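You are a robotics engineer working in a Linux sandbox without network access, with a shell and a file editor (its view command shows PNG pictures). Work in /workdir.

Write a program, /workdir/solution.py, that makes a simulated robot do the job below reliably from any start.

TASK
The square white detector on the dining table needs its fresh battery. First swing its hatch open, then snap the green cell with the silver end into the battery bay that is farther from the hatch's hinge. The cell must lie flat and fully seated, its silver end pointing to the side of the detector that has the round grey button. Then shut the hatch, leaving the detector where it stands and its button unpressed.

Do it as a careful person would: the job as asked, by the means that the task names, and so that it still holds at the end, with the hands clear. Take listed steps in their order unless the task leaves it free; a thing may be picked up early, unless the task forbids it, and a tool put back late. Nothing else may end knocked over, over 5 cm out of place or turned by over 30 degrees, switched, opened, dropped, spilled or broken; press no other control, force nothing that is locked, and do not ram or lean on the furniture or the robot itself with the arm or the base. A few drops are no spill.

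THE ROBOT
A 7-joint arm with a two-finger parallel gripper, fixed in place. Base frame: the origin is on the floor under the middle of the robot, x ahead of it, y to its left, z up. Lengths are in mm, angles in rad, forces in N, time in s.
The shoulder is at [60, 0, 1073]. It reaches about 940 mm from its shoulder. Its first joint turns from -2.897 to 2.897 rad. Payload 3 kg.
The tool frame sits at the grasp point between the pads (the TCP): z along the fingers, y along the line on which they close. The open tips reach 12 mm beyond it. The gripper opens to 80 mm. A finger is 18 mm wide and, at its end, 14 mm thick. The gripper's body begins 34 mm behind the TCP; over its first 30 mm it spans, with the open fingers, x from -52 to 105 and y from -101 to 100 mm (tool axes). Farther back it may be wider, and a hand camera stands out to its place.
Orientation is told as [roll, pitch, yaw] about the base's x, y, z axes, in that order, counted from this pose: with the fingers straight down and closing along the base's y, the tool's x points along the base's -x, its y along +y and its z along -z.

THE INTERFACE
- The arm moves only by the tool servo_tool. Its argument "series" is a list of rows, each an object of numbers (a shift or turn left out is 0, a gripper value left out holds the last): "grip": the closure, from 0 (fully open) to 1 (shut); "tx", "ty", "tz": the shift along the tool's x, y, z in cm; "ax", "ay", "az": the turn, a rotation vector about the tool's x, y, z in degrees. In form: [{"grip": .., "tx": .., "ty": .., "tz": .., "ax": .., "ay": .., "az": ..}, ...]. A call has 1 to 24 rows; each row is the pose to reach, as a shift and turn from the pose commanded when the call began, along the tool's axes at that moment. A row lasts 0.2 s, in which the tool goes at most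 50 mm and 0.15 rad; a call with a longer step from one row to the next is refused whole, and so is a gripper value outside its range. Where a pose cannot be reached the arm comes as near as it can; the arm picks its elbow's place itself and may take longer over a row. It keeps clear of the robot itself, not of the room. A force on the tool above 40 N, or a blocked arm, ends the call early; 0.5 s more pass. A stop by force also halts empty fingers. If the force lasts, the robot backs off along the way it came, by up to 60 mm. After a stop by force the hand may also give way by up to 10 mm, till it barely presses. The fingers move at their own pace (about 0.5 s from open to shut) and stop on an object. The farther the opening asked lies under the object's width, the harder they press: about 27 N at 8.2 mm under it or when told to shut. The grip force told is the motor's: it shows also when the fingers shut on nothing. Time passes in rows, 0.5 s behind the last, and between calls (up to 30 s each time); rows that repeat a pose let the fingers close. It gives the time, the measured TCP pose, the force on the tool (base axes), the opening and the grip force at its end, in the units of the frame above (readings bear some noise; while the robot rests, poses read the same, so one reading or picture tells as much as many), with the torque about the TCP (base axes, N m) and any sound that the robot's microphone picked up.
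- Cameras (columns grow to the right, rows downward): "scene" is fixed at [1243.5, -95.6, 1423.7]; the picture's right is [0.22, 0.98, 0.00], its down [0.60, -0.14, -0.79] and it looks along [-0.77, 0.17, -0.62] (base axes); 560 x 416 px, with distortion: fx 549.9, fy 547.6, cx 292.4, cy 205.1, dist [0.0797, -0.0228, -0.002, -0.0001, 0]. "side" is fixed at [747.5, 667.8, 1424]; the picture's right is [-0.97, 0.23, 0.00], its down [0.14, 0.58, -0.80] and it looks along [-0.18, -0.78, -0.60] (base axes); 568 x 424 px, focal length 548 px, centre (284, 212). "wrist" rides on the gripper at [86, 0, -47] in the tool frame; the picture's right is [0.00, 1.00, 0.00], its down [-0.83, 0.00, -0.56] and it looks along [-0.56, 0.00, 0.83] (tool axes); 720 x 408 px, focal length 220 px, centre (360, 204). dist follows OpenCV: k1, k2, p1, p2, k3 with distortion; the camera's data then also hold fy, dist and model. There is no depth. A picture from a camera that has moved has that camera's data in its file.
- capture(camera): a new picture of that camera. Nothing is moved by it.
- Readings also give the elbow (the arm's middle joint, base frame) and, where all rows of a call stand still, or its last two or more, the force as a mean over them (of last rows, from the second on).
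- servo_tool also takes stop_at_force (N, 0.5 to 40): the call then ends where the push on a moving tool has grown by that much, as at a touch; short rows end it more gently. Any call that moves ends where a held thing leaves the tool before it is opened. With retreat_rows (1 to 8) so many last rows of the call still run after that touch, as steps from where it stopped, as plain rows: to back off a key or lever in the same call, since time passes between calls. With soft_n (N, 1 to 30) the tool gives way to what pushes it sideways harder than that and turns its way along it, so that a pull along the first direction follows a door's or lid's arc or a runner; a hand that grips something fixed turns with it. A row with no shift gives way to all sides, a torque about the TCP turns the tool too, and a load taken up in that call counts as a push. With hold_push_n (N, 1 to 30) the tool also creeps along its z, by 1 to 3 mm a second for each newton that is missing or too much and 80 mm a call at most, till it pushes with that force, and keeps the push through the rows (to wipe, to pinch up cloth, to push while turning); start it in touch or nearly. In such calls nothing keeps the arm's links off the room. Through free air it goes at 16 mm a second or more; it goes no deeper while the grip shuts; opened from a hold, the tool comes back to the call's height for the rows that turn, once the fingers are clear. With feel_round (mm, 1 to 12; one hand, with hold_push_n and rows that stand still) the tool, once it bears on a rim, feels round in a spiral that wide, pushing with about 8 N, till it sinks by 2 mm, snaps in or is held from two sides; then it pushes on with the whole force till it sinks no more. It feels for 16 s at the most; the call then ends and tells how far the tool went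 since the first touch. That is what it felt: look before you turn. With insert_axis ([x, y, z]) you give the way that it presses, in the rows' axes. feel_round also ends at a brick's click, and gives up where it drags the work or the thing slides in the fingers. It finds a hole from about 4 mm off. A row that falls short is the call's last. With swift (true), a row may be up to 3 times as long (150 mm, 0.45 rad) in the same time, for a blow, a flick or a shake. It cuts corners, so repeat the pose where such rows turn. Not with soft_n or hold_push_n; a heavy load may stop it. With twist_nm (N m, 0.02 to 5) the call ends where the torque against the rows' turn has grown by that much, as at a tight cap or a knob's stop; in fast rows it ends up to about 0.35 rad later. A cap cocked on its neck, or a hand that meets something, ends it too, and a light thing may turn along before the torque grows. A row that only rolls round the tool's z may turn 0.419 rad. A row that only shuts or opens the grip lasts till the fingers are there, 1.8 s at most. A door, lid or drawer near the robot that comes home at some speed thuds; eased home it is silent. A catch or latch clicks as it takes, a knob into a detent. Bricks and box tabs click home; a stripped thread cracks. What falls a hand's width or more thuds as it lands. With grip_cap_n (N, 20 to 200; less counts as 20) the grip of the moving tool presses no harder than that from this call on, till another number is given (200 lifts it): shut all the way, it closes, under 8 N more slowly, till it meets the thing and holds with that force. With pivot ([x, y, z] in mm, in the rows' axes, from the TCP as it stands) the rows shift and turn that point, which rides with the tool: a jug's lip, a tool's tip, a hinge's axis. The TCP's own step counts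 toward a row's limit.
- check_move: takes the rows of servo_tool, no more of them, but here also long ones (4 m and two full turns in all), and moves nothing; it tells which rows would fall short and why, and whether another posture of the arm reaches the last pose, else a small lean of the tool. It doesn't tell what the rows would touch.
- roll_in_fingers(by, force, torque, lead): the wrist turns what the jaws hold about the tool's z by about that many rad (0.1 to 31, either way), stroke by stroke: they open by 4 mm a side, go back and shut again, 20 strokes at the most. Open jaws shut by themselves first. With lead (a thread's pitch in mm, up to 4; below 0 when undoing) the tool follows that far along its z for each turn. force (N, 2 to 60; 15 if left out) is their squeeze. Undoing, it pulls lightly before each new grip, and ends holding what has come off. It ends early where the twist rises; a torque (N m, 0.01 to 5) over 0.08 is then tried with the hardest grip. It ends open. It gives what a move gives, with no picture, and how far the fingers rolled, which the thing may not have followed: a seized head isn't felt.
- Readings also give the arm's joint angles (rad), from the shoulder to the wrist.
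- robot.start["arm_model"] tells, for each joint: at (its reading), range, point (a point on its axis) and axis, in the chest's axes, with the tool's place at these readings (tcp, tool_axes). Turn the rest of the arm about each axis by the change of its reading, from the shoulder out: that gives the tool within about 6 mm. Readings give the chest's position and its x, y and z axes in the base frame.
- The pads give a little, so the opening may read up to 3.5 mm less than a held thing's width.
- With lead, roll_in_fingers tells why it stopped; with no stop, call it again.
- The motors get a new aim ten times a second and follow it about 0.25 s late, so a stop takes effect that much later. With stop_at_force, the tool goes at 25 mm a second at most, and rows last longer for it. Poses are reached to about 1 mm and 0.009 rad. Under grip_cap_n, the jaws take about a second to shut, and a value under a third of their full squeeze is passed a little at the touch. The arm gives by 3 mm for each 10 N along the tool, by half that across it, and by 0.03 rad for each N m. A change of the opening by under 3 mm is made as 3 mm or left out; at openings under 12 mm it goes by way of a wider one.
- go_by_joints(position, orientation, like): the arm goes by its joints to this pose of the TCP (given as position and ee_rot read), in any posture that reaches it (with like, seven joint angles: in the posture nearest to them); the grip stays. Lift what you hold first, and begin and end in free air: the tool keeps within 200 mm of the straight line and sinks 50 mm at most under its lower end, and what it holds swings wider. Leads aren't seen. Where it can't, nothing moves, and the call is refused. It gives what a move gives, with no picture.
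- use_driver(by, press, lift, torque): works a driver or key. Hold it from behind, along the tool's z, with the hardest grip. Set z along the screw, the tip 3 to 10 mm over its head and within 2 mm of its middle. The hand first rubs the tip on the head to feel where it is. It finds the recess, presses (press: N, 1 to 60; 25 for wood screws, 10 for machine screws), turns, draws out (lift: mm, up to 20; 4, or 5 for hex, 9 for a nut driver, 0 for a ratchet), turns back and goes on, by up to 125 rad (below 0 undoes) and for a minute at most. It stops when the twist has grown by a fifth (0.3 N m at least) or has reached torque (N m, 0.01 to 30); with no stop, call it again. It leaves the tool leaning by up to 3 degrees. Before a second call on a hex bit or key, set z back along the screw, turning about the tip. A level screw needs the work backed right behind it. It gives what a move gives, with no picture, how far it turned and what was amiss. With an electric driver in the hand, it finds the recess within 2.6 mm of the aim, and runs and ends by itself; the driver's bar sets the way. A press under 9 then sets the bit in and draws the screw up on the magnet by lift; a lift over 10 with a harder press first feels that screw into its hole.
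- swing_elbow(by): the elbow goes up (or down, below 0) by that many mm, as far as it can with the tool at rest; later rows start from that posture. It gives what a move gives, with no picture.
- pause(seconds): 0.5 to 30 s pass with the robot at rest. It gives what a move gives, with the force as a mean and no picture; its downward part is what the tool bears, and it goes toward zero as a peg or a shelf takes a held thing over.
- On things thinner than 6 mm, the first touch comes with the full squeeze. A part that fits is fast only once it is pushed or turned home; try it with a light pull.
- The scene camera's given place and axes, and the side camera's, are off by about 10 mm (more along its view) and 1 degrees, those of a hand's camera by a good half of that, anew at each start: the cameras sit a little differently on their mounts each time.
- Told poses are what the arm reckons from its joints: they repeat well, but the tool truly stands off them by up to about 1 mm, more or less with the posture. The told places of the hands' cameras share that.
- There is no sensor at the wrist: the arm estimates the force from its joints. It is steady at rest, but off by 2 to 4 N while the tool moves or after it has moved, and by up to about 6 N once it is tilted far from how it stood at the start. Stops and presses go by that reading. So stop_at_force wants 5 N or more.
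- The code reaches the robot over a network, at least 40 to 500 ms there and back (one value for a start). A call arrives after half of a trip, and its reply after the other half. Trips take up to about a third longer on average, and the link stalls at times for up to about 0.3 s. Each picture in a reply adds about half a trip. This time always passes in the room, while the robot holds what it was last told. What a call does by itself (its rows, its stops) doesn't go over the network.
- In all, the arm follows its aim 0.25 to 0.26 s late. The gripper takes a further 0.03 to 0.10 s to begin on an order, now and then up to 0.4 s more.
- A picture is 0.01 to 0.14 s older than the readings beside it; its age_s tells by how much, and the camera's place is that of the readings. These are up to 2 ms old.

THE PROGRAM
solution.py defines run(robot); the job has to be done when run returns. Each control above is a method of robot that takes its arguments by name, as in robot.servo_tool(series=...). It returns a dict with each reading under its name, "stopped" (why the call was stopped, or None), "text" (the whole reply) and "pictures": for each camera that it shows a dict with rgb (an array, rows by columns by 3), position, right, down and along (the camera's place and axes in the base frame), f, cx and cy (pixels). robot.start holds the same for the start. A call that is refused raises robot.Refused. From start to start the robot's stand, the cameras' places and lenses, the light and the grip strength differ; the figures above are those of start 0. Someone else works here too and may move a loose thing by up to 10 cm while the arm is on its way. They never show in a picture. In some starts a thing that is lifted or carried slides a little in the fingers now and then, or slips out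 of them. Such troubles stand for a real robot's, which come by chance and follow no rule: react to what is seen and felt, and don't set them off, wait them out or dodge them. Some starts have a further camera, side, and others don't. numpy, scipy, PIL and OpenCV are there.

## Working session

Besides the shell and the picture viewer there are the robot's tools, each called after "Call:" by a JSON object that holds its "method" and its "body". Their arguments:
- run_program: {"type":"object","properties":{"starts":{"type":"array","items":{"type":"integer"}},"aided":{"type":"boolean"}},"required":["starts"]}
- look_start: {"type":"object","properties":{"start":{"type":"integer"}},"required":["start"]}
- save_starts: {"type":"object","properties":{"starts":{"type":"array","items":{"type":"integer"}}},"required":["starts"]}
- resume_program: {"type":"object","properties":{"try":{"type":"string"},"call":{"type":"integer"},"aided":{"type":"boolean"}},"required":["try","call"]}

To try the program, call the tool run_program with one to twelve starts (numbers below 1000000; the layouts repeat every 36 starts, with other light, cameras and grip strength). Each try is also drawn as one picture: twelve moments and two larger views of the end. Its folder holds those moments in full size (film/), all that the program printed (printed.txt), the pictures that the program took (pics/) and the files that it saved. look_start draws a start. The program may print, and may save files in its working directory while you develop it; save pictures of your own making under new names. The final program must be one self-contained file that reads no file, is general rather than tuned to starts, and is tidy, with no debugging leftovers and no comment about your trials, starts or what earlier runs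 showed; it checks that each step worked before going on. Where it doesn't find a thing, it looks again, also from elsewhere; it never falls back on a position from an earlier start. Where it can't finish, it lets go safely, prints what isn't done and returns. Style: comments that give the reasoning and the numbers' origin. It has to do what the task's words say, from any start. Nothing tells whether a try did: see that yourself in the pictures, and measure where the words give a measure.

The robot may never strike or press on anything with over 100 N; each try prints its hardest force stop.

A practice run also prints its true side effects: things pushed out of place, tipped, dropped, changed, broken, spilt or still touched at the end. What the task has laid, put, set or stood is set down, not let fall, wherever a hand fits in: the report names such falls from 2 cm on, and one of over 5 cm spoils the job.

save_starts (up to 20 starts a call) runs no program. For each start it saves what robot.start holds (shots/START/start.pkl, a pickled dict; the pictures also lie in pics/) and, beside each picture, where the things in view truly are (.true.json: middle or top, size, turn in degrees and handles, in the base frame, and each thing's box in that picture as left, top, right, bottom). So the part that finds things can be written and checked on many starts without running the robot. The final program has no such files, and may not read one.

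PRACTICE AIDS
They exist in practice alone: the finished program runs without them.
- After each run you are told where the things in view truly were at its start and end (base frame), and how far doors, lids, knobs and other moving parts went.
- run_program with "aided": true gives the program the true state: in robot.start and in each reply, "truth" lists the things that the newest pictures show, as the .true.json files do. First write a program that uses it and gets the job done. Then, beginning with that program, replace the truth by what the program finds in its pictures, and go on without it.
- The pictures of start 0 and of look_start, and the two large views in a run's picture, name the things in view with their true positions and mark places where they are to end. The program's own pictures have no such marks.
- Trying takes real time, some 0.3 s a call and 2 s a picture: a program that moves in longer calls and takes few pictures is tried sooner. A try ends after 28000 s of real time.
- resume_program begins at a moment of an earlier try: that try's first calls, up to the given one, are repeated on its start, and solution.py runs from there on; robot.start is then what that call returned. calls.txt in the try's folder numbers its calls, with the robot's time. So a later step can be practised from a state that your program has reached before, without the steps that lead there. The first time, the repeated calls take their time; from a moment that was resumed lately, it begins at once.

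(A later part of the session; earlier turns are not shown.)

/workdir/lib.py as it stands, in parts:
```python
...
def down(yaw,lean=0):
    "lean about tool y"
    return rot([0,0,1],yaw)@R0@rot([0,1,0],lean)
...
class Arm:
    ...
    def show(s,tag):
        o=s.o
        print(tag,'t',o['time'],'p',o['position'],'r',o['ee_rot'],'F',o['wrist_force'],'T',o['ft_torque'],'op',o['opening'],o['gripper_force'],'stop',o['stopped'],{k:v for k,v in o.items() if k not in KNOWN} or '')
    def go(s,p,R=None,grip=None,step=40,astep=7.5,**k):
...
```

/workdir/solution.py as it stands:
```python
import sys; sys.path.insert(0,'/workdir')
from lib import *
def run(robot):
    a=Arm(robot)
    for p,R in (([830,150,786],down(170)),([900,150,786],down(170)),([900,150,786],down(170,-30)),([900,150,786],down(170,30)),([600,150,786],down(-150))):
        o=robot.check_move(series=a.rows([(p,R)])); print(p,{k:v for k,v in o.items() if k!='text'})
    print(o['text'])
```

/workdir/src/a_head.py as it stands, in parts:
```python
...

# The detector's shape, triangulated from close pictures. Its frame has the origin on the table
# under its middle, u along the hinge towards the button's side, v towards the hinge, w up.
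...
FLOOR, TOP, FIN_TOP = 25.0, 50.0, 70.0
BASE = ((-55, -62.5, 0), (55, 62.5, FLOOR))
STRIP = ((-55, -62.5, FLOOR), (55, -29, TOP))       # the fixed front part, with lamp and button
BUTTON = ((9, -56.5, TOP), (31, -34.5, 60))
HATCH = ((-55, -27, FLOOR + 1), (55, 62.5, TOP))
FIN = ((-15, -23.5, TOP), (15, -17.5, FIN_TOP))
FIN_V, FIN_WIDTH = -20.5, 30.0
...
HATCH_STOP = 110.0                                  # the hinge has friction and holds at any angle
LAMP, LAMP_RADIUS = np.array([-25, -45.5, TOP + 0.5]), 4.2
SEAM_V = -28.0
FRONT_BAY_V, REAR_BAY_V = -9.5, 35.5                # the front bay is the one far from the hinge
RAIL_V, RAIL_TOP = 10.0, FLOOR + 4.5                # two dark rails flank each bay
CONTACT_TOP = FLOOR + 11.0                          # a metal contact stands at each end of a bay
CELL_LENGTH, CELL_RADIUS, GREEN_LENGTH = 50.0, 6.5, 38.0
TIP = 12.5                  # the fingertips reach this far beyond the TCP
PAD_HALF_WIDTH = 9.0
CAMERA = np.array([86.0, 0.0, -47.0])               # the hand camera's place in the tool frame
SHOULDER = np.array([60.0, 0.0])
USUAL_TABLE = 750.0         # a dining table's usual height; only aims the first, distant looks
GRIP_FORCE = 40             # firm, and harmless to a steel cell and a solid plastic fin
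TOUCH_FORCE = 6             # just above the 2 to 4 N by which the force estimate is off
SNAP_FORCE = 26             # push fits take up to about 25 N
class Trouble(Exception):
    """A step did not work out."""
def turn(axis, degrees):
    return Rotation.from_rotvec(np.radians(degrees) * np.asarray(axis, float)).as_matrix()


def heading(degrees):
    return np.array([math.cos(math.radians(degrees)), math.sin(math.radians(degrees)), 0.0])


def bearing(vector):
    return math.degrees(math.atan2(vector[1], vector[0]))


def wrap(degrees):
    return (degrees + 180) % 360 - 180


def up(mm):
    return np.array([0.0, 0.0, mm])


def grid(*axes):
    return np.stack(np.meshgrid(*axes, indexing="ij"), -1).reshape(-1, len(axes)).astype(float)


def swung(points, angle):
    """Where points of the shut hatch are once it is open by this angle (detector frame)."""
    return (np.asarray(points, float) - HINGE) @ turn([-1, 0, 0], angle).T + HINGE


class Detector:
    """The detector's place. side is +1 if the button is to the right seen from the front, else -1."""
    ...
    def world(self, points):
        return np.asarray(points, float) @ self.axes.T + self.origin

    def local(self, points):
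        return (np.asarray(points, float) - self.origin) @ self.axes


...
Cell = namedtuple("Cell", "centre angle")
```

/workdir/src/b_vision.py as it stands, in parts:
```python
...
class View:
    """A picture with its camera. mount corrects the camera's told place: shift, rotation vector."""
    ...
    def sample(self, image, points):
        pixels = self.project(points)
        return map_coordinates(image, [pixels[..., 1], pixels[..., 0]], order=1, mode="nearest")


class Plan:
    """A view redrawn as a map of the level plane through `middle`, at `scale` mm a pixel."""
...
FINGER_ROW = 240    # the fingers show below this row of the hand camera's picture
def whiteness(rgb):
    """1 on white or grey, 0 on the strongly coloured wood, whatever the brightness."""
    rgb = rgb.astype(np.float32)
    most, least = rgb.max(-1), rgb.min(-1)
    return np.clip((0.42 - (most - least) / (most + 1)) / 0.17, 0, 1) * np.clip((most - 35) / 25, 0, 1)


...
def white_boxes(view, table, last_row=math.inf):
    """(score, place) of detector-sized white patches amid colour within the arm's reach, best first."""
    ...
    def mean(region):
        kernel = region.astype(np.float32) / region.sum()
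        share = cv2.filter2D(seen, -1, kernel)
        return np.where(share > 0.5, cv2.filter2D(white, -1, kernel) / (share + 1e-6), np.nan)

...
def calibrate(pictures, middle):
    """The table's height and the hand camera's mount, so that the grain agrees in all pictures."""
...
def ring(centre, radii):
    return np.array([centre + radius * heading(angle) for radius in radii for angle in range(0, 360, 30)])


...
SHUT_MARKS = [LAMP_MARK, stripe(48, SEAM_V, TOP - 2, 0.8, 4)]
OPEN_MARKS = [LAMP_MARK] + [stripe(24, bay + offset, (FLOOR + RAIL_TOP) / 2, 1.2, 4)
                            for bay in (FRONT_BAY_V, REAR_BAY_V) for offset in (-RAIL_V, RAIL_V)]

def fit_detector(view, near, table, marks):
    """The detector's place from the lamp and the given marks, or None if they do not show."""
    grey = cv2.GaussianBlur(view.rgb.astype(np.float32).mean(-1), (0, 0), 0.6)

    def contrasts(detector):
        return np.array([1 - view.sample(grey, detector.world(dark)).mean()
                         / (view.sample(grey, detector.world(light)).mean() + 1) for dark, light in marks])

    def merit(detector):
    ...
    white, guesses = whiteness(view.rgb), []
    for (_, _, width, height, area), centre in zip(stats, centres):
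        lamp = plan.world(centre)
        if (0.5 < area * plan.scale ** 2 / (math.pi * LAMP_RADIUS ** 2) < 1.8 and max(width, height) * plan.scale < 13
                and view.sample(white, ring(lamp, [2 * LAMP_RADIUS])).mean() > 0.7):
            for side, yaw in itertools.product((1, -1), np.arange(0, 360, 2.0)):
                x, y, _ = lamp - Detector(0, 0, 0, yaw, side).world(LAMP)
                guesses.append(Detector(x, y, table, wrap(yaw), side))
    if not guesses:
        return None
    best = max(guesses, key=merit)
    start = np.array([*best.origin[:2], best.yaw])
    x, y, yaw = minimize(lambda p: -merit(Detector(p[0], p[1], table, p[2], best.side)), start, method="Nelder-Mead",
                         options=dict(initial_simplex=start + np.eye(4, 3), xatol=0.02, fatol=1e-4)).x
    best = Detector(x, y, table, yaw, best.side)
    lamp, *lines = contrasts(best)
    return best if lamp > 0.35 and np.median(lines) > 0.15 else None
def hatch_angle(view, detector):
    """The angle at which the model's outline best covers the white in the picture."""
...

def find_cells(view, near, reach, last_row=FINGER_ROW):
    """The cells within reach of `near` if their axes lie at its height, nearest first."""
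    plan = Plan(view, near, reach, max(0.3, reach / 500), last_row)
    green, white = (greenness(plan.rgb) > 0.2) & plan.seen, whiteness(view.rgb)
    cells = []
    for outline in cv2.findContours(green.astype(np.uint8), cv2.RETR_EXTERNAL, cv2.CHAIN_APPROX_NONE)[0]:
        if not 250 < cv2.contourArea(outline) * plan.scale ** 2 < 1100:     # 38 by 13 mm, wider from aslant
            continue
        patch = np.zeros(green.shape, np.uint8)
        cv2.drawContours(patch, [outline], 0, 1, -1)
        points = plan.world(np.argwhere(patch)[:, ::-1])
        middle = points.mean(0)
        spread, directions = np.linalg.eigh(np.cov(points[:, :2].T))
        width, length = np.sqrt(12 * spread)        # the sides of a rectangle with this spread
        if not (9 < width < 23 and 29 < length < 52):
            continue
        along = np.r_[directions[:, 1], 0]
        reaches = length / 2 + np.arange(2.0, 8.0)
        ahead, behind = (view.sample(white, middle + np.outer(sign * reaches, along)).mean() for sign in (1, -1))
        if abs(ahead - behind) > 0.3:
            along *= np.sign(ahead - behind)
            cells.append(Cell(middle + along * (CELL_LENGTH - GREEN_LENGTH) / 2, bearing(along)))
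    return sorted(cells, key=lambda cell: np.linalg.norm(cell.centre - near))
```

```bash
cd /workdir; python3 - <<'E'
s=open('src/b_vision.py').read()
a=s.index('def fit_detector'); b=s.index('    if not guesses:')
s=s[:a]+'''def find_lamps(view, near, reach):
    """The middles of lamp-sized dark spots on white within reach of `near`, at its height."""
    plan = Plan(view, near, reach, max(0.25, reach / 250))
    shade, white = plan.rgb.astype(np.float32).mean(-1), whiteness(view.rgb)
    around = cv2.morphologyEx(shade, cv2.MORPH_CLOSE, np.ones([int(7 / plan.scale) * 2 + 1] * 2, np.uint8))
    _, _, stats, centres = cv2.connectedComponentsWithStats(((shade < 0.55 * around) & plan.seen).astype(np.uint8))
    return [plan.world(centre) for (_, _, width, height, area), centre in zip(stats, centres)
            if 0.5 < area * plan.scale ** 2 / (math.pi * LAMP_RADIUS ** 2) < 1.8
            and max(width, height) * plan.scale < 13
            and view.sample(white, ring(plan.world(centre), [2 * LAMP_RADIUS])).mean() > 0.7]


def fit_detector(view, near, table, marks):
    """The detector's place from the given marks, the lamp first, or None if they do not show."""
    grey = cv2.GaussianBlur(view.rgb.astype(np.float32).mean(-1), (0, 0), 0.6)

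    def contrasts(detector):
        return np.array([1 - view.sample(grey, detector.world(dark)).mean()
                         / (view.sample(grey, detector.world(light)).mean() + 1) for dark, light in marks])

    def merit(detector):
        # The lamp fixes the place and counts as much as all lines, which fix the direction.
        lamp, *lines = contrasts(detector)
        return lamp + np.mean(lines)

    guesses = []
    for lamp in find_lamps(view, [near[0], near[1], table + LAMP[2]], 170):
        for side, yaw in itertools.product((1, -1), np.arange(-180, 180, 1.5)):
            x, y, _ = lamp - Detector(0, 0, 0, yaw, side).world(LAMP)
            guesses.append(Detector(x, y, table, yaw, side))
'''+s[b:]
s=s.replace("def find_cells(view, near, reach, last_row=FINGER_ROW):","def find_cells(view, near, reach):").replace("max(0.3, reach / 500), last_row)","max(0.3, reach / 500))")
open('src/b_vision.py','w').write(s)
E
cat > src/c_arm.py <<'E'
# ---------------------------------------------------------------------------------- moving

class Pose(namedtuple("Pose", "position yaw lean")):
    """A pose with the closing line level. The camera looks along the bearing yaw; lean tips the
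    fingers about the closing line towards the camera's side, which raises the camera."""

    @property
    def axes(self):
        return turn([0, 0, 1], self.yaw) @ np.diag([-1.0, 1.0, -1.0]) @ turn([0, 1, 0], self.lean)

    def shifted(self, by):
        return self._replace(position=self.position + by)

    def at_height(self, z):
        return self.shifted(up(z - self.position[2]))


def camera_at(place, yaw, lean):
    pose = Pose(np.asarray(place, float), yaw, lean)
    return pose.shifted(-pose.axes @ CAMERA)


def looking_at(target, height, yaw, lean=0):
    """The camera this high over the target, with the target amid the part of the picture that is
    free of the fingers; on an upright hand that part is centred 17 degrees ahead of straight down."""
    return camera_at(target + up(height) - heading(yaw) * height * math.tan(math.radians(17 - lean)), yaw, lean)


def wrist_turn(pose):
    """The last joint's turn from the middle of its range, which is 164 degrees to either side
    of a yaw 45 degrees left of the way that the arm points."""
    return wrap(pose.yaw - bearing(pose.position[:2] - SHOULDER) - 45)


def line(start, end, step):
    """Poses from start to end, turning the way round that keeps off the last joint's stops."""
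    start, end = (pose._replace(yaw=bearing(pose.position[:2] - SHOULDER) + 45 + wrist_turn(pose))
                  for pose in (start, end))
    angle = math.hypot(end.yaw - start.yaw, end.lean - start.lean)
    count = math.ceil(max(np.linalg.norm(end.position - start.position) / step, angle / 7, 1))    # a row's limit is 8.6
    return [Pose(*(a + (b - a) * i / count for a, b in zip(start, end))) for i in range(1, count + 1)]


class Arm:
    def __init__(self, robot):
        self.robot = robot
        self.read(robot.start)

    def read(self, reply):
        self.opening = reply["opening"]
        self.axes = Rotation.from_euler("xyz", reply["ee_rot"]).as_matrix() @ np.diag([-1.0, 1.0, -1.0])
        yaw = bearing(self.axes[:, 1]) - 90
        lean = math.degrees(math.atan2(-self.axes[:, 2] @ heading(yaw), -self.axes[2, 2]))
        self.pose = Pose(np.array(reply["position"], float), yaw, lean)

    def rows(self, poses):
        rows = []
        for pose in poses:
            shift = (pose.position - self.pose.position) @ self.axes / 10
            spin = Rotation.from_matrix(self.axes.T @ pose.axes).as_rotvec(degrees=True)
            rows.append(dict(zip(("tx", "ty", "tz", "ax", "ay", "az"), map(float, (*shift, *spin)))))
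        return rows

    def follow(self, poses, **options):
        """Runs through the poses and returns why the arm stopped early, or None."""
        for first in range(0, len(poses), 23):      # 24 rows a call; the last repeats, to come to rest
            rows = self.rows(poses[first:first + 23])
            reply = self.robot.servo_tool(series=rows + rows[-1:], **options)
            self.read(reply)
            if reply["stopped"]:
                return reply["stopped"]
        return None

    def move(self, pose, step=30, exact=False):
        """A move through free air. Rows count from the commanded pose but are worked out from the
        measured one, so a second go takes out what the first has left."""
        for _ in range(3):
            stopped = self.follow(line(self.pose, pose, step))
            if stopped:
                raise Trouble(f"a move was stopped: {stopped}")
            if np.linalg.norm(self.pose.position - pose.position) < (0.7 if exact else 4):
                return
        if np.linalg.norm(self.pose.position - pose.position) > 4:
            raise Trouble("the arm does not reach a pose")

    def feel(self, pose, force=TOUCH_FORCE, step=4):
        """Goes slowly towards the pose; True if it met something on the way."""
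        return self.follow(line(self.pose, pose, step), stop_at_force=force) is not None

    def reaches(self, poses):
        return (all(abs(wrist_turn(pose)) < 155 for pose in poses)
                and "would fall short" not in self.robot.check_move(series=self.rows(poses))["text"])

    def open_to(self, opening):
        self.read(self.robot.servo_tool(series=[{"grip": 1 - opening / 80}] * 2, grip_cap_n=GRIP_FORCE))

    def holds(self, width):
        return -4 < self.opening - width < 2.5      # the pads give by up to 3.5 mm

    def picture(self, camera="wrist"):
        return self.robot.capture(camera=camera)["pictures"][camera]


# ---------------------------------------------------------------------------------- keeping clear

def hand_points(opening):
    """Points through the fingers, which thicken towards the hand, its body and its camera."""
    fingers = np.vstack([grid(np.linspace(-1, 1, 5) * PAD_HALF_WIDTH,
                              sign * (opening / 2 + np.linspace(0, 14 + 0.3 * (TIP - z), 5)), [z])
                         for z in np.linspace(-34, TIP, 13) for sign in (1, -1)])
    body = grid(np.linspace(-52, 35, 13), np.linspace(-101, 101, 27), [-34, -50, -70, -100])
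    camera = grid(np.linspace(35, 105, 11), np.linspace(-25, 25, 7), [-34, -50, -70])
    return fingers, np.vstack([body, camera])


def clearance(points, detector, hatch):
    """The least distance from base-frame points to the detector with its hatch at this angle."""
    fixed = detector.local(points)
    moving = swung(fixed, -hatch)
    boxes = [(fixed, box) for box in (BASE, STRIP, BUTTON)] + [(moving, box) for box in (HATCH, FIN)]
    for bay in (FRONT_BAY_V, REAR_BAY_V):
        boxes.append((fixed, ((-29, bay - 11.5, FLOOR), (29, bay + 11.5, RAIL_TOP))))
        boxes += [(fixed, ((u - 1.5, bay - 6, FLOOR), (u + 1.5, bay + 6, CONTACT_TOP))) for u in (-28.5, 28.5)]
    return min(np.linalg.norm(np.maximum(0, np.maximum(low - p, p - high)), axis=1).min() for p, (low, high) in boxes)


E
cat > src/d_job.py <<'E'
# ---------------------------------------------------------------------------------- the job

SAFE_HEIGHT = 145       # over the table: the fingers and a held cell pass over the open hatch (112)
OPEN_ENOUGH = 100       # from this angle on, the hatch is out of the hand's way
END_OPENING = 66        # 8 mm of room at either end of the cell
SIDE_OPENING = 26

# width is what the fingers will hold; ready means that the cell can go into the bay as it is held.
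Grasp = namedtuple("Grasp", "pose opening width ready")


class Job:
    def __init__(self, robot):
        self.robot, self.arm = robot, Arm(robot)
        self.mount = self.detector = self.free_place = None
        self.hatch = 0.0

    @property
    def table(self):
        return self.detector.origin[2]

    @property
    def front_yaw(self):
        """The hand closes along the hinge, with its camera in front, away from the hatch."""
        return self.detector.yaw + 90

    def view(self):
        return View(self.arm.picture(), self.mount)

    def rise(self, z):
        if self.arm.pose.position[2] < z - 5:
            self.arm.move(self.arm.pose.at_height(z))

    def travel(self, pose):
        """Up, over and down, so that nothing is swept on the way."""
        level = self.table + SAFE_HEIGHT
        self.rise(level)
        if pose.position[2] < level:
            self.arm.move(pose.at_height(level))
        self.arm.move(pose)

    def is_clear(self, poses, opening):
        """Whether the hand keeps off the detector and the table in all these poses."""
        for part, margin, lowest in zip(hand_points(opening), (1.5, 6), (1, 6)):
            points = np.vstack([pose.position + part @ pose.axes.T for pose in poses])
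            if points[:, 2].min() < self.table + lowest or clearance(points, self.detector, self.hatch) < margin:
                return False
        return True

    # ------------------------------------------------------------------ the detector

    def rough_places(self):
        """Where the detector may be: by the first pictures, then by looks round from high up."""
        found = [box for camera, picture in self.robot.start["pictures"].items() if camera != "wrist"
                 for box in white_boxes(View(picture), USUAL_TABLE)]
        yield from (place for score, place in sorted(found, key=lambda box: -box[0]) if score > 0.8)
        for angle in (0, 40, -40, 80, -80):
            yield np.r_[SHOULDER, USUAL_TABLE] + 550 * heading(angle)

    def find_detector(self):
        """Finds the detector, calibrating the hand camera on the table round it."""
        high = 420      # the hand passes over things up to a third of a metre tall
        for place in self.rough_places():
            facing = bearing(place[:2] - SHOULDER)
            pose = looking_at(np.r_[place[:2], USUAL_TABLE], high, facing)
            self.rise(pose.position[2])
            if not self.arm.reaches([pose]):
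                continue
            self.arm.move(pose)
            pictures = [self.arm.picture()]
            boxes = white_boxes(View(pictures[0]), USUAL_TABLE, FINGER_ROW)
            if not boxes or boxes[0][0] < 0.85:
                continue
            middle = np.r_[boxes[0][1][:2], USUAL_TABLE]
            self.arm.move(looking_at(middle, high, facing))
            # Turning the hand tells the camera's place across the tool, leaning it the place along it.
            for height, yaw, lean in ((240, 0, 0), (240, 85, 0), (270, 85, 30), (240, 170, 0), (270, 170, 30)):
                self.arm.move(looking_at(middle, height, facing + yaw, lean))
                pictures.append(self.arm.picture())
            try:
                table, self.mount = calibrate(pictures, middle)
            except Trouble as trouble:
                print(f"Looking further: {trouble}.")
                continue
            for picture in reversed(pictures):
                self.detector = fit_detector(View(picture, self.mount), middle, table, SHUT_MARKS)
                if self.detector:
                    return
        raise Trouble("the detector was not found")

    def refit(self, view, marks):
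        found = fit_detector(view, self.detector.origin, self.table, marks)
        if found and found.side == self.detector.side:
            self.detector = found
            return True
        return False

    def inspect(self):
        """Measures the hatch's angle from above, then the detector's place from close by."""
        for _ in range(3):
            before = self.detector.origin
            self.travel(camera_at(self.detector.world([0, 50, 300]), self.front_yaw, 18))
            view = self.view()
            marks = next((marks for marks in (OPEN_MARKS, SHUT_MARKS) if self.refit(view, marks)), None)
            self.hatch = min(hatch_angle(view, self.detector), HATCH_STOP)
            if np.linalg.norm(self.detector.origin - before) < 15:
                break
        if marks is OPEN_MARKS:
            self.refit(self.look_into_bay(), marks)
        elif marks is SHUT_MARKS and self.hatch < 10:
            # From right above the seam, its depth does not shift it in the picture.
            self.hatch = 0.0
            self.arm.move(camera_at(self.detector.world([0, SEAM_V, 190]), self.front_yaw, 15))
            self.refit(self.view(), marks)

    def look_into_bay(self):
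        """A view that is steep enough to see the front bay behind the strip."""
        self.travel(camera_at(self.detector.world([0, -40, SAFE_HEIGHT - CAMERA[2]]), self.front_yaw, 0))
        return self.view()

    def check_lamp(self, view):
        """Makes sure that the detector is still where it was measured."""
        lamp = self.detector.world(LAMP)
        if not any(np.linalg.norm(found - lamp) < 3 for found in find_lamps(view, lamp, 25)):
            raise Trouble("the detector is no longer where it was")

    def press(self, point):
        """Presses with shut fingertips on a point of the detector; returns the height felt there."""
        pose = Pose(self.detector.world(point) + up(TIP), self.front_yaw, 0)
        self.arm.open_to(0)
        self.travel(pose.shifted(up(10)))
        self.check_lamp(self.view())
        # The arm gives by 3 mm for 10 N, so it has to aim some 10 mm deep.
        if not self.arm.feel(pose.shifted(up(-16)), SNAP_FORCE, step=1.3):
            raise Trouble("the fingertips met nothing to press")
        felt = self.arm.pose.position[2] - TIP - self.table
        self.arm.move(self.arm.pose.shifted(up(15)), step=3)
        return felt

    # ------------------------------------------------------------------ the hatch

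    def fin_pose(self, angle, slant, lift=0.0):
        """The pads on the fin's ends, the hand slanted to the front from the hatch's normal.
        16.5 mm over the hatch, the fingertips' corners clear it at any slant."""
        return Pose(self.detector.world(swung([0, FIN_V, TOP + 16.5 + lift], angle)), self.front_yaw, angle - slant)

    def swing_hatch(self, goal):
        """Turns the hand with the hatch, so that the loose detector is not dragged. Gripping anew
        at 50 degrees keeps the hand between 20 degrees to the front and 40 to the back."""
        stops = [self.hatch] + [50.0] * ((self.hatch - 50) * (goal - 50) < 0) + [goal]
        for start, end in zip(stops, stops[1:]):
            slant = 10 if start + end < 100 else 70
            grip = self.fin_pose(start, slant)
            if start == self.hatch:
                self.arm.open_to(FIN_WIDTH + 16)
                self.travel(grip.shifted(-40 * grip.axes[:, 2]))
                if start < 20:      # farther open, the lamp is out of the picture
                    self.check_lamp(self.view())
                self.arm.move(grip.shifted(-18 * grip.axes[:, 2]), exact=True)
                if self.arm.feel(grip):
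                    raise Trouble("the fingers met something on the way to the fin")
            else:
                self.arm.move(self.fin_pose(start, slant, lift=3))
            self.arm.move(grip, exact=True)
            self.arm.open_to(0)
            if not self.arm.holds(FIN_WIDTH):
                raise Trouble("the fingers missed the fin")
            # The last degrees before the hatch is shut go by feel, to ease it home.
            arc = np.linspace(start, max(end, 5), math.ceil(abs(end - start) / 4) + 1)[1:]
            stopped = self.arm.follow([self.fin_pose(angle, slant) for angle in arc])
            if stopped or not self.arm.holds(FIN_WIDTH):
                raise Trouble(f"the hatch did not follow: {stopped or 'its fin slipped'}")
            if end == 0:
                self.arm.follow([self.fin_pose(angle, slant) for angle in np.arange(4.5, -3, -0.5)],
                                stop_at_force=TOUCH_FORCE)
            self.arm.open_to(FIN_WIDTH + 12)
        self.arm.move(self.arm.pose.shifted(-35 * self.arm.axes[:, 2]), step=15)

    def open_hatch(self):
        self.inspect()
        if self.hatch < OPEN_ENOUGH:
            self.swing_hatch(HATCH_STOP - 2)
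            self.inspect()
        if self.hatch < OPEN_ENOUGH:
            raise Trouble(f"the hatch is only {self.hatch:.0f} degrees open")

    def shut_hatch(self):
        self.inspect()
        if self.hatch > 0:
            self.swing_hatch(0)
            self.inspect()
        if self.hatch > 0 or abs(self.press([0, FIN_V, FIN_TOP]) - FIN_TOP) > 2.5:
            raise Trouble("the hatch is not shut")

    # ------------------------------------------------------------------ the cell

    def find_cell(self):
        """Looks for the cell on the table, from over the detector and then from all round it."""
        middle = self.detector.world([0, 0, CELL_RADIUS])
        facing = bearing(middle[:2] - SHOULDER)
        for height, yaw in ((300, self.front_yaw), (300, facing), (300, facing + 170), (420, facing - 85)):
            self.travel(looking_at(middle, height, yaw, 10))
            cells = find_cells(self.view(), middle, 450)
            if cells:
                return cells[0]
        raise Trouble("the cell is not to be seen")

    def grasps(self, cell):
        """Ways to take the cell, the best first. Leaning gains reach or room beside the detector."""
        ready_yaw = cell.angle + 90 * self.detector.side    # turned to front_yaw, silver points along u
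        for across, lean, flip, aside in itertools.product((0, 90), (0, 15, -15, 30, -30), (0, 180), (0, 4, -4)):
            # The fingertips end 3 mm past the cell's axis, so that the cell hangs out below them
            # and is between the contacts when they land on these; leaning, a corner is the limit.
            sine, cosine = abs(math.sin(math.radians(lean))), math.cos(math.radians(lean))
            past_axis = min(3.0, (CELL_RADIUS - 1.5 - PAD_HALF_WIDTH * sine) / cosine)
            pose = Pose(cell.centre, ready_yaw + across + flip, lean)
            pose = pose.shifted(aside * heading(pose.yaw) - (TIP - past_axis) * pose.axes[:, 2])
            opening, width = (SIDE_OPENING, 2 * CELL_RADIUS) if across else (END_OPENING, CELL_LENGTH)
            yield Grasp(pose, opening, width, not (across or flip or aside) and past_axis > 2)

    def usable_grasps(self, cell):
        for grasp in sorted(self.grasps(cell), key=lambda grasp: not grasp.ready):
            way = [grasp.pose.shifted(up(height)) for height in (SAFE_HEIGHT, 90, 60, 40, 20, 10, 0)]
            if self.is_clear(way, grasp.opening) and self.arm.reaches([way[0], way[-1]]):
                yield grasp

    def pick(self, cell):
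        """Takes the cell, looking again on the way down, as it may be moved or roll meanwhile."""
        for _ in range(6):
            grasp = next(self.usable_grasps(cell), None)
            if grasp is None:
                raise Trouble("there is no way to take the cell where it lies")
            self.arm.open_to(grasp.opening)
            over = grasp.pose.shifted(up(50))
            if np.linalg.norm(self.arm.pose.position - over.position) > 12 or abs(wrap(self.arm.pose.yaw - over.yaw)) > 10:
                self.travel(over)
            self.arm.move(over, exact=True)
            seen = find_cells(self.view(), cell.centre, 130)
            before, cell = cell, seen[0] if seen else self.find_cell()
            if np.linalg.norm(cell.centre - before.centre) < 1.5 and abs(wrap(cell.angle - before.angle)) < 2:
                break
        else:
            raise Trouble("the cell does not lie still")
        self.arm.move(grasp.pose.shifted(up(16)), exact=True)
        if self.arm.feel(grasp.pose):
            raise Trouble("the fingers met something on the way to the cell")
        self.arm.move(grasp.pose, exact=True)
        self.arm.open_to(0)
        if not self.arm.holds(grasp.width):
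            raise Trouble("the fingers missed the cell")
        return cell, grasp

    def carry(self, poses, grasp):
        """Carries the cell through the poses, checking that it stays in the fingers."""
        for pose in poses:
            self.arm.move(pose, step=20)
            if not self.arm.holds(grasp.width):
                raise Trouble("the cell slipped out of the fingers")

    def way_to(self, goal, opening):
        """A way for the held cell to a pose that is clear from above: low, if there is room."""
        start = self.arm.pose
        for z in (max(start.position[2] + 15, goal.position[2]), self.table + SAFE_HEIGHT):
            way = [start.at_height(z), goal.at_height(z), goal]
            if self.is_clear([pose.shifted(up(-5)) for pose in line(way[0], way[1], 10)], opening):
                break
        return way

    def lay_aside(self, cell, grasp):
        """Lays the cell on the free place, turned so that it can be taken ready for the bay."""
        for angle in self.detector.yaw + np.array([45, 0, 90, -45, 135, 180, -90, -135]):
            spin = angle - cell.angle
            pose = Pose(self.free_place + turn([0, 0, 1], spin) @ (grasp.pose.position - cell.centre),
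                        grasp.pose.yaw + spin, grasp.pose.lean)
            if (self.is_clear([pose, pose.shifted(up(40))], grasp.opening) and self.arm.reaches([pose])
                    and any(new.ready for new in itertools.islice(self.usable_grasps(Cell(self.free_place, angle)), 1))):
                self.carry(self.way_to(pose.shifted(up(12)), grasp.opening), grasp)
                self.arm.feel(pose.shifted(up(-3)), step=2)
                self.arm.open_to(grasp.opening)
                return Cell(self.free_place, angle)
        raise Trouble("there is no room to turn the cell")

    def put_in_bay(self, grasp):
        """Brings the cell in along the bay's axis, lands the fingertips on the contacts, lets go."""
        landed = Pose(self.detector.world([0, FRONT_BAY_V, CONTACT_TOP + TIP]), self.front_yaw, 0)
        over = landed.shifted(up(12))
        side = math.copysign(1, self.detector.local(self.arm.pose.position)[0])
        entry = over.shifted(side * 115 * self.detector.axes[:, 0])
        self.carry(self.way_to(entry, CELL_LENGTH), grasp)
        self.check_lamp(self.view())
        self.carry([over], grasp)
        self.arm.move(over, exact=True)
        self.check_lamp(self.view())
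        self.arm.feel(landed.shifted(up(-4)), step=1.5)
        self.arm.open_to(CELL_LENGTH + 9)
        self.arm.move(over.shifted(up(10)), step=8)

    def cell_in_bay(self):
        """The middle of the cell in the detector's frame if it lies rightly in the front bay."""
        view = self.look_into_bay()
        self.refit(view, OPEN_MARKS)
        bay = self.detector.world([0, FRONT_BAY_V, FLOOR + CELL_RADIUS])
        for cell in find_cells(view, bay, 60):
            # The bay leaves the cell 2 mm of play to all sides, which is also 5 degrees of turn.
            if (np.linalg.norm(cell.centre - bay) < 4.5
                    and abs(wrap(cell.angle - bearing(self.detector.axes[:, 0]))) < 8):
                return self.detector.local(cell.centre)
        return None

    def seat_cell(self):
        self.open_hatch()
        middle = self.cell_in_bay()
        if middle is None:
            cell = self.find_cell()
            if self.free_place is None:
                away = heading(bearing(cell.centre - self.detector.origin))
                self.free_place = self.detector.origin + 150 * away + up(CELL_RADIUS)
            cell, grasp = self.pick(cell)
            if not grasp.ready:
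                cell, grasp = self.pick(self.lay_aside(cell, grasp))
            self.put_in_bay(grasp)
            middle = self.cell_in_bay()
        if middle is None:
            raise Trouble("the cell does not lie in the bay")
        seated = FLOOR + 2 * CELL_RADIUS
        if abs(self.press([middle[0], middle[1], seated]) - seated) > 2.5 or self.cell_in_bay() is None:
            raise Trouble("the cell is not fully seated")

    # ------------------------------------------------------------------ the whole

    def let_go(self):
        self.arm.open_to(min(80, self.arm.opening + 12))
        self.rise(self.table + SAFE_HEIGHT)

    def attempt(self, step, tries):
        """Every step begins by looking, so after a trouble it can simply begin again."""
        for left in reversed(range(tries)):
            try:
                return step()
            except (Trouble, self.robot.Refused) as trouble:
                print(f"Trouble: {trouble}.")
                if self.detector:
                    self.let_go()
                if not left:
                    raise


def run(robot):
    job = Job(robot)
    steps = [("finding the detector", job.find_detector, 2), ("opening the hatch", job.open_hatch, 4),
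             ("seating the cell", job.seat_cell, 8), ("shutting the hatch", job.shut_hatch, 4)]
    for done, (_, step, tries) in enumerate(steps):
        try:
            job.attempt(step, tries)
        except (Trouble, robot.Refused):
            print("Not done: " + ", ".join(name for name, _, _ in steps[done:]) + ".")
            return
    job.rise(job.table + 220)
    print("Done: the cell is seated in the front bay and the hatch is shut.")
E
cat > src/z_debug.py <<'E'


# ======== debug wrapper (development only) ========
_run = run
def run(robot):
    import pickle, functools
    log = open('log.txt', 'w'); state = {'truth': None, 'n': 0, 't': 0}
    def P(*a): print(*a, file=log); log.flush()
    def T():
        t = {x['name']: x for x in state['truth'] or []}
        c, h, b = t.get('rechargeable cell'), t.get('detector hatch'), t.get('detector front bay')
        return f"| cell {c and (c['centre'], c['yaw'], c['tilt'])} hatch {h and h['now']} bay {b and (b['top'], b['yaw'])}"
    class Spy:
        Refused = robot.Refused; start = robot.start
        def __getattr__(s, name):
            def call(**k):
                o = getattr(robot, name)(**k)
                if name != 'check_move': state['n'] += 1
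                if name == 'capture': state['truth'] = o.get('truth')
                if name == 'servo_tool':
                    state['t'] = o['time']
                    P('      ', state['n'], o['time'], len(k['series']), o['position'], o['ee_rot'], 'F', o['wrist_force'], 'op', o['opening'], o.get('heard', ''), (o['stopped'] or '')[:90])
                if name == 'capture': P('       ', state['n'], 'capture', T())
                o.pop('truth', None)
                return o
            return call
    def fmt(r):
        if isinstance(r, Detector): return f"Det({np.round(r.world([0, FRONT_BAY_V, FLOOR]), 2)}, {r.yaw:.2f}, {r.side})"
        if isinstance(r, Cell): return f"Cell({np.round(r.centre, 1)}, {r.angle:.1f})"
        if isinstance(r, Grasp): return f"Grasp({np.round(r.pose.position, 1)}, {r.pose.yaw:.0f}, {r.pose.lean}, {r.width}, {r.ready})"
        if isinstance(r, (list, tuple)): return '[' + ', '.join(fmt(x) for x in r) + ']'
        if isinstance(r, np.ndarray): return str(np.round(r, 3))
        if isinstance(r, float): return f'{r:.2f}'
        return str(r)[:60]
    def spy(f, name):
        @functools.wraps(f)
        def g(*a, **k):
            try: r = f(*a, **k)
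            except Exception as e:
                P('!!', name, repr(e)); raise
            P(name, fmt(r), T()); return r
        return g
    G = globals()
    for n in ('calibrate', 'fit_detector', 'hatch_angle', 'find_cells', 'find_lamps'): G[n] = spy(G[n], n)
    for n in ('press', 'pick', 'lay_aside', 'put_in_bay', 'cell_in_bay', 'swing_hatch'):
        if hasattr(Job, n): setattr(Job, n, spy(getattr(Job, n), n))
    _run(Spy())
E
cat > build.sh <<'E'
#!/bin/bash
cd /workdir; cat src/a_head.py src/b_vision.py src/c_arm.py src/d_job.py > core.py
if [ "$1" = debug ]; then cat core.py src/z_debug.py > solution.py; else cp core.py solution.py; fi
python3 -m py_compile solution.py
E
chmod +x build.sh; ./build.sh debug
```

```text
(no output)
```

Call:
{"method": "run_program", "body": {"starts": [0,2], "aided": true}}

```text
start 0: the program ran to its end; ended at 348 s after 196 calls; force stops 0; side effects: none; picture: runs/009_start0/film.png
truly, at the start (base frame, mm): detector hatch middle [670.0, 222.0, 814.0], turned to -0.0 degrees (shut 0.0, open 110.0); rechargeable cell middle [830.0, 150.0, 777.0], turned 90.0 degrees; detector front bay top [670.0, 198.0, 795.0], turned 0.0 degrees
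truly, at the end (base frame, mm): detector hatch middle [671.0, 301.0, 836.0], turned to 110.0 degrees (shut 0.0, open 110.0); rechargeable cell middle [671.0, 197.0, 802.0], turned -4.0 degrees; detector front bay top [671.0, 197.0, 795.0], turned 0.0 degrees; detector test button middle [690.0, 161.0, 827.0], slid to -0.0 (shut 0.0, open 4.0); carbon monoxide detector middle [671.0, 206.0, 795.0], turned 0.0 degrees
truly, parts that move: detector hatch turns from 0 (shut) to 110 (open) degrees: -0 at the start, -0 to 110 on the way, 110 at the end; detector test button slides from 0 (shut) to 4 (open) mm: -0 at the start, -0 to -0 on the way, -0 at the end
Trouble: the cell does not lie in the bay.
Trouble: the cell is not to be seen.
Trouble: the cell is not to be seen.
Trouble: the cell is not to be seen.
Trouble: the cell is not to be seen.
Trouble: the cell is not to be seen.
Trouble: the cell is not to be seen.
Trouble: the cell is not to be seen.
Not done: seating the cell, shutting the hatch.

start 2: the program ran to its end; ended at 427 s after 370 calls; force stops 0; side effects: none; picture: runs/009_start2/film.png
truly, at the start (base frame, mm): detector hatch middle [620.0, 172.0, 814.0], turned to -0.0 degrees (shut 0.0, open 110.0); rechargeable cell middle [780.0, 100.0, 777.0], turned 90.0 degrees; detector front bay top [620.0, 148.0, 795.0], turned 0.0 degrees; detector test button middle [640.0, 112.0, 827.0], slid to -0.0 (shut 0.0, open 4.0); carbon monoxide detector middle [620.0, 157.0, 795.0], turned 0.0 degrees
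truly, at the end (base frame, mm): detector hatch middle [620.0, 250.0, 836.0], turned to 110.0 degrees (shut 0.0, open 110.0); rechargeable cell middle [709.0, 68.0, 777.0], turned 3.0 degrees; detector front bay top [619.0, 145.0, 795.0], turned 0.0 degrees; detector test button middle [639.0, 109.0, 827.0], slid to -0.0 (shut 0.0, open 4.0); carbon monoxide detector middle [619.0, 155.0, 795.0], turned 0.0 degrees; woven place mat middle [1065.0, 266.0, 771.0], its own corners [[1321.0, 192.0, 772.0], [1054.0, 519.0, 772.0], [818.0, 340.0, 772.0], [1085.0, 13.0, 772.0]], 100% lying open
truly, parts that move: detector hatch turns from 0 (shut) to 110 (open) degrees: -0 at the start, -0 to 110 on the way, 110 at the end; detector test button slides from 0 (shut) to 4 (open) mm: -0 at the start, -0 to -0 on the way, -0 at the end
Trouble: the detector is no longer where it was.
Trouble: there is no room to turn the cell.
Trouble: there is no room to turn the cell.
Trouble: there is no room to turn the cell.
Trouble: there is no room to turn the cell.
Trouble: there is no room to turn the cell.
Trouble: there is no room to turn the cell.
Trouble: there is no room to turn the cell.
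Not done: seating the cell, shutting the hatch.
```

```bash
cd /workdir; grep -v '^      ' runs/009_start0/log.txt | head -36 | cut -c1-210; echo; grep -v '^      ' runs/009_start2/log.txt | head -42 | cut -c1-210
```

```text
calibrate [770.36, [ 5.289e+00  6.819e+00 -9.287e+00  4.000e-03  5.000e-03 -7.000e-03]] | cell ([830.0, 150.0, 777.0], 90.0, 0) hatch -0.0 bay ([670.0, 198.0, 795.0], 0.0)
find_lamps [[645.245 162.135 820.859]] | cell ([830.0, 150.0, 777.0], 90.0, 0) hatch -0.0 bay ([670.0, 198.0, 795.0], 0.0)
fit_detector Det([670.37 197.71 795.36], -0.38, 1) | cell ([830.0, 150.0, 777.0], 90.0, 0) hatch -0.0 bay ([670.0, 198.0, 795.0], 0.0)
find_lamps [[644.899 162.247 820.859]] | cell ([830.0, 150.0, 777.0], 90.0, 0) hatch -0.0 bay ([670.0, 198.0, 795.0], 0.0)
fit_detector None | cell ([830.0, 150.0, 777.0], 90.0, 0) hatch -0.0 bay ([670.0, 198.0, 795.0], 0.0)
find_lamps [[644.899 162.247 820.859]] | cell ([830.0, 150.0, 777.0], 90.0, 0) hatch -0.0 bay ([670.0, 198.0, 795.0], 0.0)
fit_detector Det([670.07 197.43 795.36], -0.55, 1) | cell ([830.0, 150.0, 777.0], 90.0, 0) hatch -0.0 bay ([670.0, 198.0, 795.0], 0.0)
hatch_angle 0.00 | cell ([830.0, 150.0, 777.0], 90.0, 0) hatch -0.0 bay ([670.0, 198.0, 795.0], 0.0)
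find_lamps [[644.947 162.274 820.859], [504.375 352.803 820.859], [835.341 356.231 820.859]] | cell ([830.0, 150.0, 777.0], 90.0, 0) hatch -0.0 bay ([670.0, 198.0, 795.0], 0.0)
fit_detector Det([669.99 197.82 795.36], -0.18, 1) | cell ([830.0, 150.0, 777.0], 90.0, 0) hatch -0.0 bay ([670.0, 198.0, 795.0], 0.0)
find_lamps [[645.106 161.921 820.859]] | cell ([830.0, 150.0, 777.0], 90.0, 0) hatch -0.0 bay ([670.0, 198.0, 795.0], 0.0)
swing_hatch None | cell ([830.0, 150.0, 777.0], 90.0, 0) hatch -0.0 bay ([670.0, 198.0, 795.0], 0.0)
find_lamps [[645.195 161.083 820.859], [693.399 240.579 820.859]] | cell ([830.0, 150.0, 777.0], 90.0, 0) hatch 110.0 bay ([670.0, 197.0, 795.0], 0.0)
fit_detector Det([670.76 196.56 795.36], -1.04, 1) | cell ([830.0, 150.0, 777.0], 90.0, 0) hatch 110.0 bay ([670.0, 197.0, 795.0], 0.0)
hatch_angle 109.00 | cell ([830.0, 150.0, 777.0], 90.0, 0) hatch 110.0 bay ([670.0, 197.0, 795.0], 0.0)
find_lamps [[645.03  160.614 820.859], [520.015 345.12  820.859]] | cell ([830.0, 150.0, 777.0], 90.0, 0) hatch 110.0 bay ([670.0, 197.0, 795.0], 0.0)
fit_detector Det([671.01 195.89 795.36], -1.60, 1) | cell ([830.0, 150.0, 777.0], 90.0, 0) hatch 110.0 bay ([670.0, 197.0, 795.0], 0.0)
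find_lamps [[645.153 161.144 820.859]] | cell ([830.0, 150.0, 777.0], 90.0, 0) hatch 110.0 bay ([670.0, 197.0, 795.0], 0.0)
fit_detector Det([670.75 196.36 795.36], -1.15, 1) | cell ([830.0, 150.0, 777.0], 90.0, 0) hatch 110.0 bay ([670.0, 197.0, 795.0], 0.0)
hatch_angle 109.00 | cell ([830.0, 150.0, 777.0], 90.0, 0) hatch 110.0 bay ([670.0, 197.0, 795.0], 0.0)
find_lamps [[644.966 160.615 820.859]] | cell ([830.0, 150.0, 777.0], 90.0, 0) hatch 110.0 bay ([670.0, 197.0, 795.0], 0.0)
fit_detector Det([671.04 195.8  795.36], -1.89, 1) | cell ([830.0, 150.0, 777.0], 90.0, 0) hatch 110.0 bay ([670.0, 197.0, 795.0], 0.0)
find_lamps [[645.115 160.664 820.859]] | cell ([830.0, 150.0, 777.0], 90.0, 0) hatch 110.0 bay ([670.0, 197.0, 795.0], 0.0)
fit_detector Det([671.27 195.81 795.36], -1.76, 1) | cell ([830.0, 150.0, 777.0], 90.0, 0) hatch 110.0 bay ([670.0, 197.0, 795.0], 0.0)
find_cells [] | cell ([830.0, 150.0, 777.0], 90.0, 0) hatch 110.0 bay ([670.0, 197.0, 795.0], 0.0)
cell_in_bay None | cell ([830.0, 150.0, 777.0], 90.0, 0) hatch 110.0 bay ([670.0, 197.0, 795.0], 0.0)
find_cells [Cell([830.  149.8 776.9], 90.1)] | cell ([830.0, 150.0, 777.0], 90.0, 0) hatch 110.0 bay ([670.0, 197.0, 795.0], 0.0)
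find_cells [Cell([829.9 150.4 776.9], 90.1)] | cell ([830.0, 150.0, 777.0], 90.0, 0) hatch 110.0 bay ([670.0, 197.0, 795.0], 0.0)
pick [Cell([829.9 150.4 776.9], 90.1), Grasp([830.  149.8 786.4], 180, 0, 50.0, True)] | cell ([830.0, 150.0, 777.0], 90.0, 0) hatch 110.0 bay ([670.0, 197.0, 795.0], 0.0)
find_lamps [[645.943 161.317 820.859]] | cell ([787.0, 193.0, 821.0], -2.0, 0) hatch 110.0 bay ([670.0, 197.0, 795.0], 0.0)
find_lamps [[645.219 160.611 820.859]] | cell ([672.0, 196.0, 821.0], -2.0, 0) hatch 110.0 bay ([670.0, 197.0, 795.0], 0.0)
put_in_bay None | cell ([672.0, 196.0, 821.0], -2.0, 0) hatch 110.0 bay ([670.0, 197.0, 795.0], 0.0)
find_lamps [[645.564 160.902 820.859]] | cell ([671.0, 197.0, 802.0], -4.0, 0) hatch 110.0 bay ([671.0, 197.0, 795.0], 0.0)
fit_detector Det([671.53 196.08 795.36], -1.59, 1) | cell ([671.0, 197.0, 802.0], -4.0, 0) hatch 110.0 bay ([671.0, 197.0, 795.0], 0.0)
find_cells [] | cell ([671.0, 197.0, 802.0], -4.0, 0) hatch 110.0 bay ([671.0, 197.0, 795.0], 0.0)
cell_in_bay None | cell ([671.0, 197.0, 802.0], -4.0, 0) hatch 110.0 bay ([671.0, 197.0, 795.0], 0.0)

calibrate [770.78, [ 4.258e+00 -5.051e+00 -5.915e+00 -5.000e-03 -6.000e-03 -9.000e-03]] | cell ([780.0, 100.0, 777.0], 90.0, 0) hatch -0.0 bay ([620.0, 148.0, 795.0], 0.0)
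find_lamps [[594.804 111.648 821.279]] | cell ([780.0, 100.0, 777.0], 90.0, 0) hatch -0.0 bay ([620.0, 148.0, 795.0], 0.0)
fit_detector Det([619.85 147.4  795.78], 0.09, 1) | cell ([780.0, 100.0, 777.0], 90.0, 0) hatch -0.0 bay ([620.0, 148.0, 795.0], 0.0)
find_lamps [[595.017 111.664 821.279]] | cell ([780.0, 100.0, 777.0], 90.0, 0) hatch -0.0 bay ([620.0, 148.0, 795.0], 0.0)
fit_detector None | cell ([780.0, 100.0, 777.0], 90.0, 0) hatch -0.0 bay ([620.0, 148.0, 795.0], 0.0)
find_lamps [[595.017 111.664 821.279]] | cell ([780.0, 100.0, 777.0], 90.0, 0) hatch -0.0 bay ([620.0, 148.0, 795.0], 0.0)
fit_detector Det([619.99 146.94 795.78], 0.01, 1) | cell ([780.0, 100.0, 777.0], 90.0, 0) hatch -0.0 bay ([620.0, 148.0, 795.0], 0.0)
hatch_angle 0.00 | cell ([780.0, 100.0, 777.0], 90.0, 0) hatch -0.0 bay ([620.0, 148.0, 795.0], 0.0)
find_lamps [[594.556 111.976 821.279]] | cell ([780.0, 100.0, 777.0], 90.0, 0) hatch -0.0 bay ([620.0, 148.0, 795.0], 0.0)
fit_detector Det([619.44  75.33 795.78], 179.89, -1) | cell ([780.0, 100.0, 777.0], 90.0, 0) hatch -0.0 bay ([620.0, 148.0, 795.0], 0.0)
find_lamps [[594.337 111.857 821.279]] | cell ([780.0, 100.0, 777.0], 90.0, 0) hatch -0.0 bay ([620.0, 148.0, 795.0], 0.0)
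swing_hatch None | cell ([780.0, 100.0, 777.0], 90.0, 0) hatch -0.0 bay ([620.0, 148.0, 795.0], 0.0)
find_lamps [[593.889 108.923 821.279], [663.429 231.331 821.279]] | cell ([780.0, 100.0, 777.0], 90.0, 0) hatch 110.0 bay ([619.0, 145.0, 795.0], 0.0)
fit_detector Det([619.43 144.35 795.78], -0.92, 1) | cell ([780.0, 100.0, 777.0], 90.0, 0) hatch 110.0 bay ([619.0, 145.0, 795.0], 0.0)
hatch_angle 110.00 | cell ([780.0, 100.0, 777.0], 90.0, 0) hatch 110.0 bay ([619.0, 145.0, 795.0], 0.0)
find_lamps [[593.71  109.052 821.279]] | cell ([780.0, 100.0, 777.0], 90.0, 0) hatch 110.0 bay ([619.0, 145.0, 795.0], 0.0)
fit_detector Det([619.34 144.4  795.78], -1.15, 1) | cell ([780.0, 100.0, 777.0], 90.0, 0) hatch 110.0 bay ([619.0, 145.0, 795.0], 0.0)
find_lamps [[593.971 109.062 821.279], [663.42  230.856 821.279]] | cell ([780.0, 100.0, 777.0], 90.0, 0) hatch 110.0 bay ([619.0, 145.0, 795.0], 0.0)
fit_detector Det([619.68 144.4  795.78], -1.06, 1) | cell ([780.0, 100.0, 777.0], 90.0, 0) hatch 110.0 bay ([619.0, 145.0, 795.0], 0.0)
hatch_angle 110.00 | cell ([780.0, 100.0, 777.0], 90.0, 0) hatch 110.0 bay ([619.0, 145.0, 795.0], 0.0)
find_lamps [[593.867 109.221 821.279]] | cell ([780.0, 100.0, 777.0], 90.0, 0) hatch 110.0 bay ([619.0, 145.0, 795.0], 0.0)
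fit_detector Det([619.21 144.47 795.78], -0.79, 1) | cell ([780.0, 100.0, 777.0], 90.0, 0) hatch 110.0 bay ([619.0, 145.0, 795.0], 0.0)
find_lamps [[593.654 109.03  821.279]] | cell ([780.0, 100.0, 777.0], 90.0, 0) hatch 110.0 bay ([619.0, 145.0, 795.0], 0.0)
fit_detector Det([619.43 144.33 795.78], -1.23, 1) | cell ([780.0, 100.0, 777.0], 90.0, 0) hatch 110.0 bay ([619.0, 145.0, 795.0], 0.0)
find_cells [] | cell ([780.0, 100.0, 777.0], 90.0, 0) hatch 110.0 bay ([619.0, 145.0, 795.0], 0.0)
cell_in_bay None | cell ([780.0, 100.0, 777.0], 90.0, 0) hatch 110.0 bay ([619.0, 145.0, 795.0], 0.0)
find_cells [Cell([780.3 100.3 777.3], 90.4)] | cell ([780.0, 100.0, 777.0], 90.0, 0) hatch 110.0 bay ([619.0, 145.0, 795.0], 0.0)
find_cells [Cell([778.8 100.2 777.3], 89.9)] | cell ([780.0, 100.0, 777.0], 90.0, 0) hatch 110.0 bay ([619.0, 145.0, 795.0], 0.0)
find_cells [Cell([778.8 100.  777.3], 89.9)] | cell ([780.0, 100.0, 777.0], 90.0, 0) hatch 110.0 bay ([619.0, 145.0, 795.0], 0.0)
pick [Cell([778.8 100.  777.3], 89.9), Grasp([778.8 100.2 786.8], 180, 0, 50.0, True)] | cell ([780.0, 100.0, 777.0], 90.0, 0) hatch 110.0 bay ([619.0, 145.0, 795.0], 0.0)
find_lamps [] | cell ([734.0, 141.0, 821.0], -1.0, 0) hatch 110.0 bay ([619.0, 145.0, 795.0], 0.0)
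!! put_in_bay Trouble('the detector is no longer where it was')
find_lamps [[593.898 108.811 821.279], [663.691 230.743 821.279]] | cell ([734.0, 141.0, 777.0], -1.0, 0) hatch 110.0 bay ([619.0, 145.0, 795.0], 0.0)
fit_detector Det([619.35 144.28 795.78], -0.65, 1) | cell ([734.0, 141.0, 777.0], -1.0, 0) hatch 110.0 bay ([619.0, 145.0, 795.0], 0.0)
hatch_angle 110.00 | cell ([734.0, 141.0, 777.0], -1.0, 0) hatch 110.0 bay ([619.0, 145.0, 795.0], 0.0)
find_lamps [[593.63  109.07  821.279]] | cell ([734.0, 141.0, 777.0], -1.0, 0) hatch 110.0 bay ([619.0, 145.0, 795.0], 0.0)
fit_detector Det([619.14 144.51 795.78], -0.97, 1) | cell ([734.0, 141.0, 777.0], -1.0, 0) hatch 110.0 bay ([619.0, 145.0, 795.0], 0.0)
find_lamps [[593.567 109.125 821.279]] | cell ([734.0, 141.0, 777.0], -1.0, 0) hatch 110.0 bay ([619.0, 145.0, 795.0], 0.0)
fit_detector Det([619.26 144.44 795.78], -1.05, 1) | cell ([734.0, 141.0, 777.0], -1.0, 0) hatch 110.0 bay ([619.0, 145.0, 795.0], 0.0)
find_cells [] | cell ([734.0, 141.0, 777.0], -1.0, 0) hatch 110.0 bay ([619.0, 145.0, 795.0], 0.0)
cell_in_bay None | cell ([734.0, 141.0, 777.0], -1.0, 0) hatch 110.0 bay ([619.0, 145.0, 795.0], 0.0)
find_cells [Cell([736.  141.4 777.3], -1.0)] | cell ([734.0, 141.0, 777.0], -1.0, 0) hatch 110.0 bay ([619.0, 145.0, 795.0], 0.0)
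```

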